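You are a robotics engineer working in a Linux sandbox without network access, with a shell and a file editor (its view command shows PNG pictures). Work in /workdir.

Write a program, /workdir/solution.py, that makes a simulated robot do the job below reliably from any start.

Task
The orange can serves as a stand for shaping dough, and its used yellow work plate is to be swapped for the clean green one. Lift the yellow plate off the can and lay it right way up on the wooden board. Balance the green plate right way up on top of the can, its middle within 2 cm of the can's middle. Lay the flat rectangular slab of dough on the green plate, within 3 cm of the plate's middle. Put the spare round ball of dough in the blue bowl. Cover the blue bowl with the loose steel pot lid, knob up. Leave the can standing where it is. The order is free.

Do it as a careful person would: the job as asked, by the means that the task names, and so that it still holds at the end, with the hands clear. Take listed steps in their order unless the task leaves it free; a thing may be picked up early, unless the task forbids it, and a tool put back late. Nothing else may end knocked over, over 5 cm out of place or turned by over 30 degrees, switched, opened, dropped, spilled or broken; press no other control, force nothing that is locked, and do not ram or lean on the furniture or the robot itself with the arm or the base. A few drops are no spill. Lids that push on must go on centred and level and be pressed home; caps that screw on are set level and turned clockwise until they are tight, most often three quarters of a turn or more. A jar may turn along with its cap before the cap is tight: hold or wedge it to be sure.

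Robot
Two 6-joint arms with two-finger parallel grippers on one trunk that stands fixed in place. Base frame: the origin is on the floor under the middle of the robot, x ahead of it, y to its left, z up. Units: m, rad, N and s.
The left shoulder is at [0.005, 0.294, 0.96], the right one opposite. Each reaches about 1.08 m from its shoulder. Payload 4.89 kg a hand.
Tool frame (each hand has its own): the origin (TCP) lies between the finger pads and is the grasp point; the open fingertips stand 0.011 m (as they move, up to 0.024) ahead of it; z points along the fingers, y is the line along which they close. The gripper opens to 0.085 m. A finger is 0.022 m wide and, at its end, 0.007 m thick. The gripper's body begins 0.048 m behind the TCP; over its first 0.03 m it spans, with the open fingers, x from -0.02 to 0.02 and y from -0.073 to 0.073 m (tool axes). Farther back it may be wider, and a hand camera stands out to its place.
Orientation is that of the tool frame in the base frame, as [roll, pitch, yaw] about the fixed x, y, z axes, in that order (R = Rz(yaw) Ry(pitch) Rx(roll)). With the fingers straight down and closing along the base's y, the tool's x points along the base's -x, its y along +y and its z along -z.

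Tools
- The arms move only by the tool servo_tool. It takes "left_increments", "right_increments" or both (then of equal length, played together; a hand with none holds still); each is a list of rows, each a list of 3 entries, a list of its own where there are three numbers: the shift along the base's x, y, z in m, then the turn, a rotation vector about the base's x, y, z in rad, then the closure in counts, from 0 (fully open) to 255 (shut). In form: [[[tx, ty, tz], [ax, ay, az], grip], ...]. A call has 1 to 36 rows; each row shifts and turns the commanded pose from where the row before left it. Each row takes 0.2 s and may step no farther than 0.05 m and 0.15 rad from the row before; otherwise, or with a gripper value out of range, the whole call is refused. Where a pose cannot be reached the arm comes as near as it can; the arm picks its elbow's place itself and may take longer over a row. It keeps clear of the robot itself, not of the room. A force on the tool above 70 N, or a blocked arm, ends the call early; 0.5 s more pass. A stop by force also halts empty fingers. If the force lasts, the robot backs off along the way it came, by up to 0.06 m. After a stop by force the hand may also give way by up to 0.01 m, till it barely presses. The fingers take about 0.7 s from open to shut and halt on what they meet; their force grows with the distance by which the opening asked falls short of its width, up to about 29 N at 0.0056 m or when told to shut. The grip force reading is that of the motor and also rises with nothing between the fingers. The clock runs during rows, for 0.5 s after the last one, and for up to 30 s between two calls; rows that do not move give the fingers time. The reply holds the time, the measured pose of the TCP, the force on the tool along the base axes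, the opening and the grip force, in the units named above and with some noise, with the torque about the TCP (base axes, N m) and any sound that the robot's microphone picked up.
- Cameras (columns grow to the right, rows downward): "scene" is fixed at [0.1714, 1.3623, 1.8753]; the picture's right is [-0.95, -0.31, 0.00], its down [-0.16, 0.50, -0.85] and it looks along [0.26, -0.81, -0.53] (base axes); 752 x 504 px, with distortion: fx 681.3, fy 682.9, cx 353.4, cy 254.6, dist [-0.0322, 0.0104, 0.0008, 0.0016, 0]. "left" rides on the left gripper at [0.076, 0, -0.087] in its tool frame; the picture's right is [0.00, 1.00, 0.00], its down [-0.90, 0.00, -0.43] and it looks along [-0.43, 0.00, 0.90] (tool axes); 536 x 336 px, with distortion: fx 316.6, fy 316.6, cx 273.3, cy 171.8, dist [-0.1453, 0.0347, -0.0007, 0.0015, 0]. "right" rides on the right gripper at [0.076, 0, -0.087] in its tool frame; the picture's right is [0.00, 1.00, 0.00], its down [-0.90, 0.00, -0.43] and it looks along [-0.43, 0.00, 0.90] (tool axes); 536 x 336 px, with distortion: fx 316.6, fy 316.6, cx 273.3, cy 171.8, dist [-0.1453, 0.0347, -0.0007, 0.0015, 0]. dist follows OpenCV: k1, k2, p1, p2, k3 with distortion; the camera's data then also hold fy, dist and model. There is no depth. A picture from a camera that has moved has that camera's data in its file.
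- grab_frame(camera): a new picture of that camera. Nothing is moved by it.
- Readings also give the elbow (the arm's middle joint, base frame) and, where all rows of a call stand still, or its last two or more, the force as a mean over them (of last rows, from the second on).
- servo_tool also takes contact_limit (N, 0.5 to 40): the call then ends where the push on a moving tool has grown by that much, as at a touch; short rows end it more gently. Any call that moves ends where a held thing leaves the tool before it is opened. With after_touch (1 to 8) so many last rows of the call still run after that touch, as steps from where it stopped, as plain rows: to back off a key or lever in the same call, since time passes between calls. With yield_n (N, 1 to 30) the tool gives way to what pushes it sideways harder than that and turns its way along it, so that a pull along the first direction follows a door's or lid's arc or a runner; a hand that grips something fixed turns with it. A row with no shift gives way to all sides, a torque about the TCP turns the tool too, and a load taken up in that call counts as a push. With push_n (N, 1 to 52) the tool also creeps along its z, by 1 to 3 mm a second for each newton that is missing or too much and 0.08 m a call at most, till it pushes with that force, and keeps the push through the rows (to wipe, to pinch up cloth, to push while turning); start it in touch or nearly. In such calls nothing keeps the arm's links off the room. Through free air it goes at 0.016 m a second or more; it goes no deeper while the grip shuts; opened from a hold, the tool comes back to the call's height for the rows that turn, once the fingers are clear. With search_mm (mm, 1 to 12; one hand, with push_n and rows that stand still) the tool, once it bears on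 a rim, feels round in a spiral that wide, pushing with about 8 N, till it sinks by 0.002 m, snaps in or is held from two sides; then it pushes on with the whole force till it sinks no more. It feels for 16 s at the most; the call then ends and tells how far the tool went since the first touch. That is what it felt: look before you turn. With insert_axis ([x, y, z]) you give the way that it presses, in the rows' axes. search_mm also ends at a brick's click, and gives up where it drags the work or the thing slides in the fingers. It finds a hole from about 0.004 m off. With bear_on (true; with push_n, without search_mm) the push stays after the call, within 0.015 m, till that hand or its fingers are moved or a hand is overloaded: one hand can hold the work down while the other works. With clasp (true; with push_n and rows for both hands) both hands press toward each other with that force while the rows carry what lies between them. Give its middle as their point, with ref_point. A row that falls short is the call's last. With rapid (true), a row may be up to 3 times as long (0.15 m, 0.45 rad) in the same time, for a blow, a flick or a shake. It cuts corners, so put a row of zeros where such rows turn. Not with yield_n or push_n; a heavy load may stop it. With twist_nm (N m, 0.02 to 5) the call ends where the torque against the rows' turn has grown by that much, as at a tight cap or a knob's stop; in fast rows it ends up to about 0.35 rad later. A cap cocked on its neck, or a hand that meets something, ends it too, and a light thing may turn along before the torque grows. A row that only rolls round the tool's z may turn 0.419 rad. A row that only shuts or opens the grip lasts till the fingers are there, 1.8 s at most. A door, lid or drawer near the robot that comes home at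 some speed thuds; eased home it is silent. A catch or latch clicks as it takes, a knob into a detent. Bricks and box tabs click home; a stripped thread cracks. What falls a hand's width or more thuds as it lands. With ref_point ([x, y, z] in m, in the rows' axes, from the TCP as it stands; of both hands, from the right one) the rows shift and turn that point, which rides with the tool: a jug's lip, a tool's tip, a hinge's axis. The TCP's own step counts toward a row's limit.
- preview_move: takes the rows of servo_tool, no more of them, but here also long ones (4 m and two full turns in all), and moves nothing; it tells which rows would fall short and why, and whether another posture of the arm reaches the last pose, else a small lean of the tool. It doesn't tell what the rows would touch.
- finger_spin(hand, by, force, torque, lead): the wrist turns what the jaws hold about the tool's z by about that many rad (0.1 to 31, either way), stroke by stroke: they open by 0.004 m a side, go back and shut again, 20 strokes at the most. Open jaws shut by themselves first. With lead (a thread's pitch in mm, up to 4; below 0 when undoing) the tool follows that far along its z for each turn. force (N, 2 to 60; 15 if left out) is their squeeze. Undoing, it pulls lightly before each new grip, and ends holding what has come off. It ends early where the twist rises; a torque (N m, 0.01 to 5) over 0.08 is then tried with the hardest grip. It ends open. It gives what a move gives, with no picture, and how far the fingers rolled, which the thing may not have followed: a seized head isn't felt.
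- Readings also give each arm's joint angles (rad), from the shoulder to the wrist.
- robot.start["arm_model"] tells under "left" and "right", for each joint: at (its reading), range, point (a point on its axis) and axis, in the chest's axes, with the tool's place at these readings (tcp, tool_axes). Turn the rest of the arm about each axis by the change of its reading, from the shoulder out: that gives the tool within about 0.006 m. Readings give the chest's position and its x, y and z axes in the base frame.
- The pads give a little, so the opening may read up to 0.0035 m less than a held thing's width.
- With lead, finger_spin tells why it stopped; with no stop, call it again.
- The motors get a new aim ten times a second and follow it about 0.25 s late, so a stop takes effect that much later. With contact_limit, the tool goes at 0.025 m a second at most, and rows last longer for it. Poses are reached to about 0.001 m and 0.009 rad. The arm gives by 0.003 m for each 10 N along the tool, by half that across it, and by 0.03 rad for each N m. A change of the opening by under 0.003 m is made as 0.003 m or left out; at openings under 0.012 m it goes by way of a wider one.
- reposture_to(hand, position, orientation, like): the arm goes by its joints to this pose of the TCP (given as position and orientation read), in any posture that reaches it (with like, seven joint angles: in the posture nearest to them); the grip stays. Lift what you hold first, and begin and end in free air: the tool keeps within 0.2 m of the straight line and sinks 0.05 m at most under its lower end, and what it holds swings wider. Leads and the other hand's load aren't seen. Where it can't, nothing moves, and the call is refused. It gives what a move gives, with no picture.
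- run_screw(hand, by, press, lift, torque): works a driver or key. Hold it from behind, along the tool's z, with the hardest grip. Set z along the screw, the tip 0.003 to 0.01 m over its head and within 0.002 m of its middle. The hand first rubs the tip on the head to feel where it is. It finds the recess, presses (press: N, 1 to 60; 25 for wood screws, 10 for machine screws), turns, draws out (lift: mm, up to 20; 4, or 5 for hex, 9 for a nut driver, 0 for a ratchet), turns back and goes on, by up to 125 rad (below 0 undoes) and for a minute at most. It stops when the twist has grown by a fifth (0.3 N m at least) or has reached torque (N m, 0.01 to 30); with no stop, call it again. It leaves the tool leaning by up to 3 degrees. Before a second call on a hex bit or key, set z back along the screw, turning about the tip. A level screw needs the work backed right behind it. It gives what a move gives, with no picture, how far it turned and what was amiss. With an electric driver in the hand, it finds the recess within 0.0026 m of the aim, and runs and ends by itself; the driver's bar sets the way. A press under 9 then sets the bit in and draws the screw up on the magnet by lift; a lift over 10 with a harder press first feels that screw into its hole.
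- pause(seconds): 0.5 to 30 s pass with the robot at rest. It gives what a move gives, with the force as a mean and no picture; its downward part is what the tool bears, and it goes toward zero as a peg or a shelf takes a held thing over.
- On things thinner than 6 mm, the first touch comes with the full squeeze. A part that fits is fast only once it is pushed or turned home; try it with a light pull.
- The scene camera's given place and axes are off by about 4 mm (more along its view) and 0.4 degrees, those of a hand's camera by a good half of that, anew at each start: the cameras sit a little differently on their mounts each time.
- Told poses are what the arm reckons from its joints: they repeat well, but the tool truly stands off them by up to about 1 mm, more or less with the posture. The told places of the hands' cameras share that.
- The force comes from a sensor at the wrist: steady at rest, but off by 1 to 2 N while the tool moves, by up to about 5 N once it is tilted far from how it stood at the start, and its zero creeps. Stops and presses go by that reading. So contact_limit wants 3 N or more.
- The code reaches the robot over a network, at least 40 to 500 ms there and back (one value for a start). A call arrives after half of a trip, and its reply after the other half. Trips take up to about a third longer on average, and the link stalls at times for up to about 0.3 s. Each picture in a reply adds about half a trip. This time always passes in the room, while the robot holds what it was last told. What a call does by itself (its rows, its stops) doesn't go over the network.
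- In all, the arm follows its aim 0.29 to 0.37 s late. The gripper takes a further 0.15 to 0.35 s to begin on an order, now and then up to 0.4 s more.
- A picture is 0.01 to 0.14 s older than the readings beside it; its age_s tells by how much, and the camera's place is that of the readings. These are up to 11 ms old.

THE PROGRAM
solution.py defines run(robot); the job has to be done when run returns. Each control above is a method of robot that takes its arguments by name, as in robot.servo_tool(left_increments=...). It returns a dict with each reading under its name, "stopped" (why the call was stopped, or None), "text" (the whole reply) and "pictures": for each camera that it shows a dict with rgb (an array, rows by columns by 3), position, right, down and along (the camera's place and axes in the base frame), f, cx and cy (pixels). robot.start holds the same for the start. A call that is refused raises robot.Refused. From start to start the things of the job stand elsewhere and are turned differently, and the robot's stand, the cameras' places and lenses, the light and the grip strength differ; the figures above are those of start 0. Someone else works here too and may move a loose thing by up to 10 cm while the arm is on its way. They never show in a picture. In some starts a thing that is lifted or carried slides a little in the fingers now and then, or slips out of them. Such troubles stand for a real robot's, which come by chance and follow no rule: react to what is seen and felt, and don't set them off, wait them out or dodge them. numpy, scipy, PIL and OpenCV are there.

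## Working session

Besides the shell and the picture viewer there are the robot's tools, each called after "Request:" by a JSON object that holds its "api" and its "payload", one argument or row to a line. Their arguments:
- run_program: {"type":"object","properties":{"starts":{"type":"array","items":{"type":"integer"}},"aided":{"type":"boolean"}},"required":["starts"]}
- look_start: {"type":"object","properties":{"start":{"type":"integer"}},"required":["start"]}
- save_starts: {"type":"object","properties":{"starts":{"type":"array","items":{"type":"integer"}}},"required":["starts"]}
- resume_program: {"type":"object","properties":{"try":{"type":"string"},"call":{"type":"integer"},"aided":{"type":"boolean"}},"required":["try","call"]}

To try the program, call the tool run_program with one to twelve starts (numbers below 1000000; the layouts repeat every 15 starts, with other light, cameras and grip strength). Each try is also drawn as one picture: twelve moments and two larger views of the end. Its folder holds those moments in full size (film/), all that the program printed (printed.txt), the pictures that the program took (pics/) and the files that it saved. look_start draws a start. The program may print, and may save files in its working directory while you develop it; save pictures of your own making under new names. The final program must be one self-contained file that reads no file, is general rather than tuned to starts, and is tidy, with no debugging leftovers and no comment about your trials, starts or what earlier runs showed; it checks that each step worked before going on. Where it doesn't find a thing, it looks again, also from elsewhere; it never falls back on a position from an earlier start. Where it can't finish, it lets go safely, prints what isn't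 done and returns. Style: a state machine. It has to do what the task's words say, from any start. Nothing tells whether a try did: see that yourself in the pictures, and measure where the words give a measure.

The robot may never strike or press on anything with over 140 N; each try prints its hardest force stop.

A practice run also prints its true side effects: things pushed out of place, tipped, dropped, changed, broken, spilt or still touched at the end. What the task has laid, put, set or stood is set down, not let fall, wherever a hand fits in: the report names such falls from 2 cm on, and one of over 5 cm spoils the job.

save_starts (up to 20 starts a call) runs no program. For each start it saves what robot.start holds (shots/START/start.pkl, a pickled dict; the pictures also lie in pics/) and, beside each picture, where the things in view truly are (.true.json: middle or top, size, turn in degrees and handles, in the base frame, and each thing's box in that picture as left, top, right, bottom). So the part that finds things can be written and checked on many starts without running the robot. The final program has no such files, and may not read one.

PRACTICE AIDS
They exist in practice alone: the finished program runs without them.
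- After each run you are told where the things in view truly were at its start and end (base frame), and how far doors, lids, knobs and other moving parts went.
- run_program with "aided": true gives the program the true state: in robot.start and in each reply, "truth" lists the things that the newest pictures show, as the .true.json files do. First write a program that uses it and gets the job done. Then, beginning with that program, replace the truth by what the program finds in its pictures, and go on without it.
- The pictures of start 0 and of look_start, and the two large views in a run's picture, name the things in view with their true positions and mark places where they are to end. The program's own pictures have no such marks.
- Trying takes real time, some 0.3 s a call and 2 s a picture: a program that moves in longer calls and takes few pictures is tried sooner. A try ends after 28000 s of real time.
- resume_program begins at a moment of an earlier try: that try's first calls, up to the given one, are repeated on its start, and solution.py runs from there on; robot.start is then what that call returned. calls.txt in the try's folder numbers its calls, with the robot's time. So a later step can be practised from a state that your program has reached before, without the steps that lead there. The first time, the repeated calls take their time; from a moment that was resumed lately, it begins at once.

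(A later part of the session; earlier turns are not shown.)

```bash
cd /workdir && cat dev/f_task.py; cat fake.py; cat truth.py geo.py mont.py tmp1.py
```

```text
# ---------------------------------------------------------------- the job

STEPS = {  # thing: (what it ends on, the step in words)
    "yellow": ("board", "lay the yellow plate on the board"),
    "green": ("can", "balance the green plate on the can"),
    "slab": ("green", "lay the slab of dough on the green plate"),
    "ball": ("bowl", "put the ball of dough in the bowl"),
    "lid": ("bowl", "cover the bowl with the lid"),
}
SEAT = {"board": BOARD[2], "can": CAN_H, "green": 0.006, "bowl": BOWL_H - 0.004}
BOWL_FLOOR = 0.005
REST_CAMERA = {"left": np.array([0.27, 0.42, 1.30]), "right": np.array([0.24, -0.25, 1.30])}
MOST_TRIES = 7


def aimed(camera_at, target, spin=0.0):
    """Tool pose(s) whose camera has the target a little above the picture's middle."""
    sight = unit(target - camera_at)
    right = unit(np.cross(UP, sight))
    spin = np.asarray(spin, float)[..., None]
    right = np.cos(spin) * right + np.sin(spin) * np.cross(sight, right)
    along = unit(sight + 0.16 * np.cross(sight, right))
    R = np.stack([right, np.cross(along, right), along], -1) @ CAMERA_AXES
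    return camera_at - R @ CAMERA_AT, R


def spots_for(name, support):
    """Places (x, y, z, cost) for the middle of a thing's underside on its support."""
    if name == "yellow":
        return [(*(support.at(SEAT["board"]) + k * support.R[:, 0]), 0.2 * abs(k)) for k in (0, -0.03, 0.03)]
    if name == "ball":
        shifts = [0 * UP] + [0.012 * heading(a) for a in (0.4, -0.6, -1.6)]
        return [(*(support.at(BOWL_FLOOR + above) + shift), 0.6 * above) for above in (0, 0.007) for shift in shifts]
    return [(*support.at(SEAT[support.name]), 0.0)]


@dataclass
class Plan:
    name: str
    hand: str
    grasp: Poses
    score: float

    @property
    def waiting(self):
        return way_out(self.name, self.grasp.p, self.grasp.R), self.grasp.R


class Job:
    """The state machine. Each state is a method that returns the next state."""

    def __init__(self, robot):
        self.rig = Rig(robot)
        self.eyes = Eyes(self.rig)
        self.things = self.eyes.things
        self.tries = dict.fromkeys(STEPS, 0)
        self.plan = self.held = self.place = None

    def run(self):
        state = self.survey
        while state:
            log('STATE', state.__name__, self.plan and (self.plan.name, self.plan.hand), self.rig.reading['time'])  # DEV
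            try:
                state = state()
            except Setback as setback:
                print(f"{state.__name__}: {setback}")
                state = self.recover

    # ---- what is known

    def rests_on(self, name, support, within):
        a, b = self.things.get(name), self.things.get(support)
        return bool(a and b and flat_distance(a.p, b.p) < within and -0.02 < a.p[2] - b.at(SEAT[support])[2] < 0.02)

    def is_done(self, name):
        thing, support = self.things.get(name), self.things.get(STEPS[name][0])
        if not thing or not support:
            return False
        if name == "ball":
            return flat_distance(thing.p, support.p) < 0.045 and thing.p[2] < support.p[2] + 0.025
        if name == "yellow":
            on_board = np.abs((thing.p - support.p) @ support.R)[:2] < BOARD[:2] / 2 - 0.06
            return bool(on_board.all()) and self.rests_on(name, "board", 0.1) and thing.tilt < 0.1
        within = {"green": 0.013, "slab": 0.021, "lid": 0.014}[name]
        return self.rests_on(name, support.name, within) and thing.tilt < 0.15

    def is_ready(self, name):
        if name not in self.things or STEPS[name][0] not in self.things:
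            return False
        if name == "green":
            return not self.rests_on("yellow", "can", 0.1)
        if name == "slab":
            return self.things["green"].tilt < 0.1
        if name == "ball":
            return not any(self.rests_on(cover, "bowl", 0.12) for cover in ("green", "lid"))
        return name == "yellow" or self.is_done("ball")

    def rest_pose(self, hand):
        room = self.eyes.room
        return aimed(REST_CAMERA[hand], np.array([room.front + 0.2, room.wall + 0.36, room.top + 0.02]))

    def space(self, hand, things=None, other_at_rest=False):
        other = HANDS[hand == "left"]
        hull = self.rig.arms[other].hull(*self.rest_pose(other), FULL_OPEN) if other_at_rest else self.rig.hull(other)
        return Space(self.rig.arms[hand], self.eyes.room, (things or self.things).values(), hull)

    # ---- planning

    def best_placement(self, space, held, things):
        support = things[STEPS[held.name][0]]
        options = placements(held, spots_for(held.name, support))
        return options, rate_placements(space, held, options, support.name)

    def plans(self, name, hands, things):
        """Ways to take a thing from which it can also be set down, the best first."""
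        found = []
        for hand in hands:
            space = self.space(hand, things, other_at_rest=True)
            options = grasps(things[name])
            scores = rate_grasps(space, things[name], options)
            placed, best = {}, -np.inf
            for i in np.argsort(-scores)[:150]:
                if scores[i] == -np.inf or scores[i] < best - 0.004:
                    break
                style = 0 if name == "ball" else options.style[i]
                if style not in placed and len(placed) < 12:
                    held = expected_hold(things[name], options.p[i], options.R[i])
                    placed[style] = self.best_placement(space, held, things)[1].max()
                score = min(scores[i], placed.get(style, -np.inf)) + 0.2 * scores[i]
                if score > -np.inf:
                    found.append(Plan(name, hand, options[i], score))
                    best = max(best, min(score, scores[i]))
        return sorted(found, key=lambda plan: -plan.score)

    def slab_comes_first(self):
        """Whether the green plate, once on the can, would be in the way of taking the slab."""
        later = dict(self.things, green=Thing("green", self.things["can"].at(CAN_H), np.eye(3)))
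        afterwards = max((plan.score for plan in self.plans("slab", HANDS, later)), default=-np.inf)
        if afterwards > 0.005:
            return False
        return any(plan.score > afterwards + 0.003 for plan in self.plans("slab", HANDS, self.things))

    # ---- moving

    def router(self, hand, width=None, touch=()):
        space = self.space(hand)
        if self.held and hand == self.plan.hand:
            riders = ("slab",) if self.rests_on("slab", self.held.name, 0.09) and self.held.name == "green" else ()
            return Router(space.without(self.held.name, *riders), self.rig.width(hand), self.held, touch)
        return Router(space, max(self.rig.width(hand), width or 0), None, touch)

    def travel(self, hand, pose, width=None, touch=()):
        """Goes to a pose by a clear way. Returns False, without moving, where there is none."""
        router = self.router(hand, width, touch)
        path = router.find(self.rig.pose(hand), pose)
        if path is None:
            return False
        if width is not None:
            self.rig.asked[hand] = width
        pace = np.clip(0.9 * minimum_filter1d(router.gaps(*path), 9), 0.008, 0.024 if router.load is not None else 0.034)
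        stopped = self.rig.follow(hand, path, pace)
        log('  travel', hand, np.round(pose[0], 3), 'err', np.round(self.rig.pose(hand)[0] - pose[0], 4), 'mingap %.4f' % router.gaps(*path).min(), len(path[0]), stopped)  # DEV
        if stopped:
            raise Setback(stopped)
        if np.linalg.norm(self.rig.pose(hand)[0] - pose[0]) > 0.008:
            raise Setback(f"the {hand} hand fell short of its goal")
        return True

    def rest(self, hand):
        pose = self.rest_pose(hand)
        return np.linalg.norm(self.rig.pose(hand)[0] - pose[0]) < 0.01 or self.travel(hand, pose)

    def view(self, hand, target, distance=0.26):
        """Brings a hand's camera to where it has a free view of a point."""
        around, rise, spin, far, _ = grid(np.radians(np.arange(0, 360, 20)), np.radians([40, 55, 70, 85]),
                                          np.radians(np.arange(0, 360, 45)), [distance, 1.3 * distance])
        offset = far[:, None] * (np.cos(rise)[:, None] * heading(around) + np.sin(rise)[:, None] * UP)
        p, R = aimed(target + offset, target, spin)
        space = self.space(hand)
        gap = space.clearance(p, R, FULL_OPEN)
        sight = target + 0.03 * UP + np.linspace(0.15, 0.8, 14)[:, None, None] * offset
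        free = np.minimum(space.distance(sight, counter=False).min(0), 0.04)
        now = space.arm.joints(*self.rig.pose(hand))[0]
        effort = np.abs(space.arm.joints(p, R)[0] - now) @ [1, 1, 1, 0.6, 0.6, 0.3]
        score = np.where(gap > 0.02, 25 * free + 0.6 * rise - 0.2 * effort - 2 * far, -np.inf)
        return any(self.travel(hand, (p[i], R[i])) for i in np.argsort(-score)[:4] if score[i] > -np.inf)

    # ---- states

    def survey(self):
        for hand in HANDS:
            self.rest(hand)
        self.eyes.look("left", "right", "scene")
        return self.choose

    def choose(self):
        waiting = [name for name in STEPS if not self.is_done(name) and self.tries[name] < MOST_TRIES]
        ready = [name for name in waiting if self.is_ready(name)]
        if ready[:2] == ["green", "slab"] and self.slab_comes_first():
            ready = ready[1::-1] + ready[2:]
        for name in ready:
            plans = self.plans(name, HANDS, self.things)
            if plans:
                self.plan = plans[0]
                self.tries[name] += 1
                return self.reach
        return self.finish

    def reach(self):
        name, hand = self.plan.name, self.plan.hand
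        other = HANDS[hand == "left"]
        self.rest(other)
        self.view(hand, self.things[name].at(0.02))
        self.eyes.look(hand)
        for _ in range(4):
            plans = self.plans(name, [hand], self.things)
            self.plan = next((plan for plan in plans[:6] if self.travel(hand, plan.waiting, plan.grasp.width)), None)
            if self.plan is None:
                raise Setback(f"no way to take the {name}")
            g = self.plan.grasp; log('  plan', name, hand, 'score %.4f w %.3f' % (self.plan.score, g.width), 'p', g.p.round(4), 'z', g.R[:, 2].round(2), 'y', g.R[:, 1].round(2))  # DEV
            before = self.things[name]
            self.eyes.look(hand)
            if flat_distance(before.p, self.things[name].p) < 0.003:
                return self.grasp
        raise Setback(f"the {name} keeps moving")

    def grasp(self):
        name, hand, grasp = self.plan.name, self.plan.hand, self.plan.grasp
        stopped = self.rig.straight(hand, grasp.p, grasp.R, 0.005, contact_limit=5)
        log('  at grasp err', np.round(self.rig.pose(hand)[0] - grasp.p, 4), stopped)  # DEV
        if np.linalg.norm(self.rig.pose(hand)[0] - grasp.p) > 0.004:
            raise Setback(f"the fingers met something on the way to the {name}")
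        self.eyes.look(hand)  # DEV
        held = expected_hold(self.things[name], grasp.p, grasp.R)
        stopped = self.rig.open_to(hand, 0.0)
        log('  closed w', self.rig.width(hand), 'ff', self.rig.squeeze(hand), 'F', self.rig.reading[hand + '_wrist_force'], stopped)  # DEV
        if abs(self.rig.width(hand) - held_width(held)) > (0.003 if name in PLATES else 0.012):
            raise Setback(f"the fingers did not close on the {name}")
        self.held = held
        return self.lift

    def lift(self):
        hand = self.plan.hand
        p, R = self.rig.pose(hand)
        stopped = self.rig.straight(hand, p + 0.02 * UP, R, 0.006)
        if stopped:
            raise Setback(stopped)
        self.eyes.look(hand, held=(hand, self.held))
        return self.carry

    def carry(self):
        name, hand = self.plan.name, self.plan.hand
        support = STEPS[name][0]
        for _ in range(4):
            options, scores = self.best_placement(self.router(hand).space, self.held, self.things)
            effort = np.abs(self.rig.arms[hand].joints(options.p, options.R)[0]
                            - self.rig.arms[hand].joints(*self.rig.pose(hand))[0]).sum(-1)
            order = [i for i in np.argsort(0.0004 * effort - scores)[:8] if scores[i] > -np.inf]
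            self.place = next((options[i] for i in order
                               if self.travel(hand, (options.p[i] + 0.025 * UP, options.R[i]))), None)
            if self.place is None:
                raise Setback(f"no way to set the {name} down")
            log('  place score %.4f' % scores[order[0]], 'p', self.place.p.round(4), 'z', self.place.R[:, 2].round(2))  # DEV
            before = self.things[support]
            self.eyes.look(*HANDS, held=(hand, self.held))
            if flat_distance(before.p, self.things[support].p) < 0.003:
                return self.set_down
        raise Setback(f"the {support} keeps moving")

    def set_down(self):
        name, hand, place = self.plan.name, self.plan.hand, self.place
        stopped = self.rig.straight(hand, place.p - 0.008 * UP, place.R, 0.004, contact_limit=3)
        p, R = self.rig.pose(hand)
        log('  down err', np.round(p - place.p, 4), 'F', self.rig.reading[hand + '_wrist_force'], 'w', self.rig.width(hand), stopped)  # DEV
        self.rig.open_to(hand, float(place.width), 0.003 * UP if name in PLATES else 0 * UP)
        self.things[name] = absolute(self.held, p, R)
        self.held = None
        stopped = self.rig.straight(hand, way_out(name, *self.rig.pose(hand)), R, 0.008)
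        if stopped:
            raise Setback(stopped)
        self.eyes.look(*HANDS)
        return self.choose

    def recover(self):
        if self.plan:
            hand = self.plan.hand
            self.eyes.look(hand, "scene")
            self.held = None
            self.rig.open_to(hand, min(self.rig.width(hand) + 0.015, FULL_OPEN))
            p, R = self.rig.pose(hand)
            self.rig.straight(hand, way_out(self.plan.name, p, R), R, 0.008)
        return self.survey

    def finish(self):
        for hand in HANDS:
            self.rest(hand)
        self.eyes.look("left", "right", "scene")
        for name, (_, words) in STEPS.items():
            if not self.is_done(name):
                print(f"Not done: {words}.")
        return None


def run(robot):
    Job(robot).run()
# kinematic stand-in for the robot: checks the logic offline
import sys,time,os,numpy as np
from truth import *
from scipy.spatial.transform import Rotation
class Fake:
    class Refused(Exception): pass
    def __init__(s,n,G):
        s.G=G; s.start=start(n); s.T={k:dict(v) for k,v in truth(n).items() if k in G['NAMES']}; s.start['truth']=list(s.T.values())
        s.r={k:v for k,v in s.start.items() if k not in('pictures','truth')}; s.held=None; s.calls=0
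    def servo_tool(s,contact_limit=None,**k):
        (key,rows),=k.items(); h=key.split('_')[0]; G=s.G; s.calls+=1
        p=np.array(s.r[h+'_position']);R=Rotation.from_euler('xyz',s.r[h+'_orientation']).as_matrix()
        for d,w,g in rows:
            assert np.linalg.norm(d)<=0.05 and np.linalg.norm(w)<=0.15,(d,w)
            p=p+d; R=Rotation.from_rotvec(w).as_matrix()@R
        if contact_limit and s.held: p[2]+=0.008
        s.r['time']+=0.2*len(rows)+0.5
        s.r[h+'_position']=p.tolist(); s.r[h+'_orientation']=Rotation.from_matrix(R).as_euler('xyz').tolist()
        w=0.0853*(1-g/255); job=s.job
        if job.plan and job.plan.hand==h:
            nm=[k for k,v in G['NAMES'].items() if v==job.plan.name][0]
            if g>=254:
                if not s.held: s.held=G['expected_hold'](job.things[job.plan.name],p,R); s.rider=job.plan.name=='green' and job.is_done('slab')
                w=G['held_width'](s.held); e=G['absolute'](s.held,p,R); c=e.at(G['HEIGHT'][e.name]/2)
                if s.rider: s.T['dough slab']['centre']=(np.array(s.T['dough slab']['centre'])+c-s.T[nm]['centre']).tolist()
                s.T[nm]['centre']=c.tolist()
            else: s.held=None
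        s.r[h+'_grip_width']=w
        return dict(s.r,stopped=None)
    def grab_frame(s,camera): return dict(truth=list(s.T.values()),pictures={camera:None})
if __name__=='__main__':
    G={}; exec(compile(''.join(open('dev/'+f).read() for f in ['a_head.py','b_kin.py','c_plan.py','d_truth.py','e_rig.py','f_task.py']),'solution.py','exec'),G) if False else None
    import types; m=types.ModuleType('sol'); sys.modules['sol']=m; G=m.__dict__
    exec(compile(open('solution.py').read(),'solution.py','exec'),G)
    G['Eyes'].save=lambda *a:None
    for n in map(int,sys.argv[1:]):
        t=time.time(); print('=== start',n); f=Fake(n,G); f.job=G['Job'](f); f.job.run(); print('cpu',time.time()-t,'calls',f.calls,'time',f.r['time'])
import json,glob,pickle,numpy as np
def truth(s):
    T={}
    for c in ['scene','left','right']:
        for t in json.load(open(f'shots/{s}/pics/000_{c}.true.json'))['things']:
            T.setdefault(t['name'],t)
    return T
def start(s): return pickle.load(open(f'shots/{s}/start.pkl','rb'))
if __name__=='__main__':
  for s in range(20):
    T=truth(s); d=start(s)
    print('==',s,'L',d['left_position'],d['left_orientation'],'R',d['right_position'],d['right_orientation'],d['chest position'], d['pictures']['scene']['position'])
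    for n,t in T.items():
        print('    ',n,t['centre'],t.get('size'),t.get('yaw'),t.get('tilt'),t.get('foot_top_z'))
import numpy as np, cv2
from truth import *
def proj(c,P):
    P=np.asarray(P,float); d=P-c['position']
    z=d@c['along']; x=d@c['right']/z; y=d@c['down']/z
    k1,k2,p1,p2,k3=c['dist']; r2=x*x+y*y
    f=1+k1*r2+k2*r2*r2+k3*r2**3
    xd=x*f+2*p1*x*y+p2*(r2+2*x*x); yd=y*f+p1*(r2+2*y*y)+2*p2*x*y
    return np.stack([c['f']*xd+c['cx'],c['fy']*yd+c['cy']],-1)
def rays(c,uv):
    uv=np.asarray(uv,float).reshape(-1,1,2)
    K=np.array([[c['f'],0,c['cx']],[0,c['fy'],c['cy']],[0,0,1]])
    n=cv2.undistortPointsIter(uv,K,np.asarray(c['dist'],float),None,None,(3,30,1e-9)).reshape(-1,2)
    d=n[:,:1]*c['right']+n[:,1:]*c['down']+c['along']
    return d/np.linalg.norm(d,axis=1,keepdims=True)
def scam(s,cam='scene'):
    c=dict(start(s)['pictures'][cam]); o=np.array(truth(s)['peach can']['centre']); o[2]=0
    c['position']=c['position']-o
    return c
def tri(obs):
    A=np.zeros((3,3));b=np.zeros(3);L=[]
    for c,uv in obs:
        if isinstance(c,int): c=scam(c)
        d=rays(c,uv)[0]; M=np.eye(3)-np.outer(d,d); A+=M; b+=M@c['position']; L.append((M,c['position']))
    p=np.linalg.solve(A,b)
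    return p.round(3),[round(float(np.linalg.norm(M@(p-o))),3) for M,o in L]
def onplane(c,uv,axis,val):
    if isinstance(c,int): c=scam(c)
    d=rays(c,uv); t=(val-c['position'][axis])/d[:,axis]
    return c['position']+d*t[:,None]
import sys,cv2,numpy as np,os
def mont(files,out,cols=3,w=536,rot=0):
    ims=[]
    for f in files:
        im=cv2.imread(f) if isinstance(f,str) else f
        im=cv2.resize(im,(w,int(w*336/536)),interpolation=cv2.INTER_AREA if im.shape[1]>w else cv2.INTER_CUBIC)
        if rot: im=np.ascontiguousarray(np.rot90(im,rot))
        if isinstance(f,str): cv2.putText(im,os.path.basename(f)[:-4],(5,15),0,0.5,(0,255,255),1)
        ims.append(im)
    while len(ims)%cols: ims.append(ims[0]*0)
    cv2.imwrite(out,np.vstack([np.hstack(ims[i:i+cols]) for i in range(0,len(ims),cols)]))
if __name__=='__main__':
    mont(sys.argv[5:],sys.argv[1],int(sys.argv[2]),int(sys.argv[3]),int(sys.argv[4]))
from geo import *
def snap(run,n,off=(0.63,0.03,0)):
    r=pickle.load(open(f'runs/{run}/snap_{n}.pkl','rb')); c=dict(list(r['pictures'].values())[0]); c['position']=c['position']-np.array(off); return c
def ortho(c,ax,val,a,b,res=0.001,grid=0.05):
    # a,b: (axis,start,stop) rows, cols
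    A,B=np.meshgrid(np.arange(a[1],a[2],res*np.sign(a[2]-a[1])),np.arange(b[1],b[2],res*np.sign(b[2]-b[1])),indexing='ij')
    P=np.zeros(A.shape+(3,)); P[...,ax]=val; P[...,a[0]]=A; P[...,b[0]]=B
    d=P-c['position']; z=d@c['along']; ok=(z>0)&(np.hypot(d@c['right'],d@c['down'])<1.3*z)
    uv=proj(c,P).astype('f4'); uv[~ok]=-10
    im=cv2.remap(c['rgb'][...,::-1],uv[...,0],uv[...,1],2)
    for x in np.arange(np.ceil(min(a[1:])/grid)*grid,max(a[1:]),grid):
        r=int(round(abs(x-a[1])/res)); cv2.line(im,(0,r),(im.shape[1],r),(0,255,255),1); cv2.putText(im,'%.2f'%x,(0,r),0,0.4,(0,0,255),1)
    for y in np.arange(np.ceil(min(b[1:])/grid)*grid,max(b[1:]),grid):
        r=int(round(abs(y-b[1])/res)); cv2.line(im,(r,0),(r,im.shape[0]),(0,255,255),1); cv2.putText(im,'%.2f'%y,(r,15),0,0.4,(0,0,255),1)
    return im
if __name__=='__main__':
    ims=[]
    for c in [snap('003_start0','top'),scam(1,'right'),scam(7,'right'),scam(12,'right')]:
        ims.append(np.vstack([ortho(c,2,z,(0,0.2,-0.3),(1,-0.2,-0.6)) for z in (0.9,0.95)]))
    cv2.imwrite('view/o.png',np.hstack(ims))
    ims=[ortho(scam(s),1,-0.43,(2,1.75,0.85),(0,0.5,-0.35),0.002,0.1) for s in (0,12,11,16)]
    cv2.imwrite('view/o2.png',np.hstack(ims))
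```

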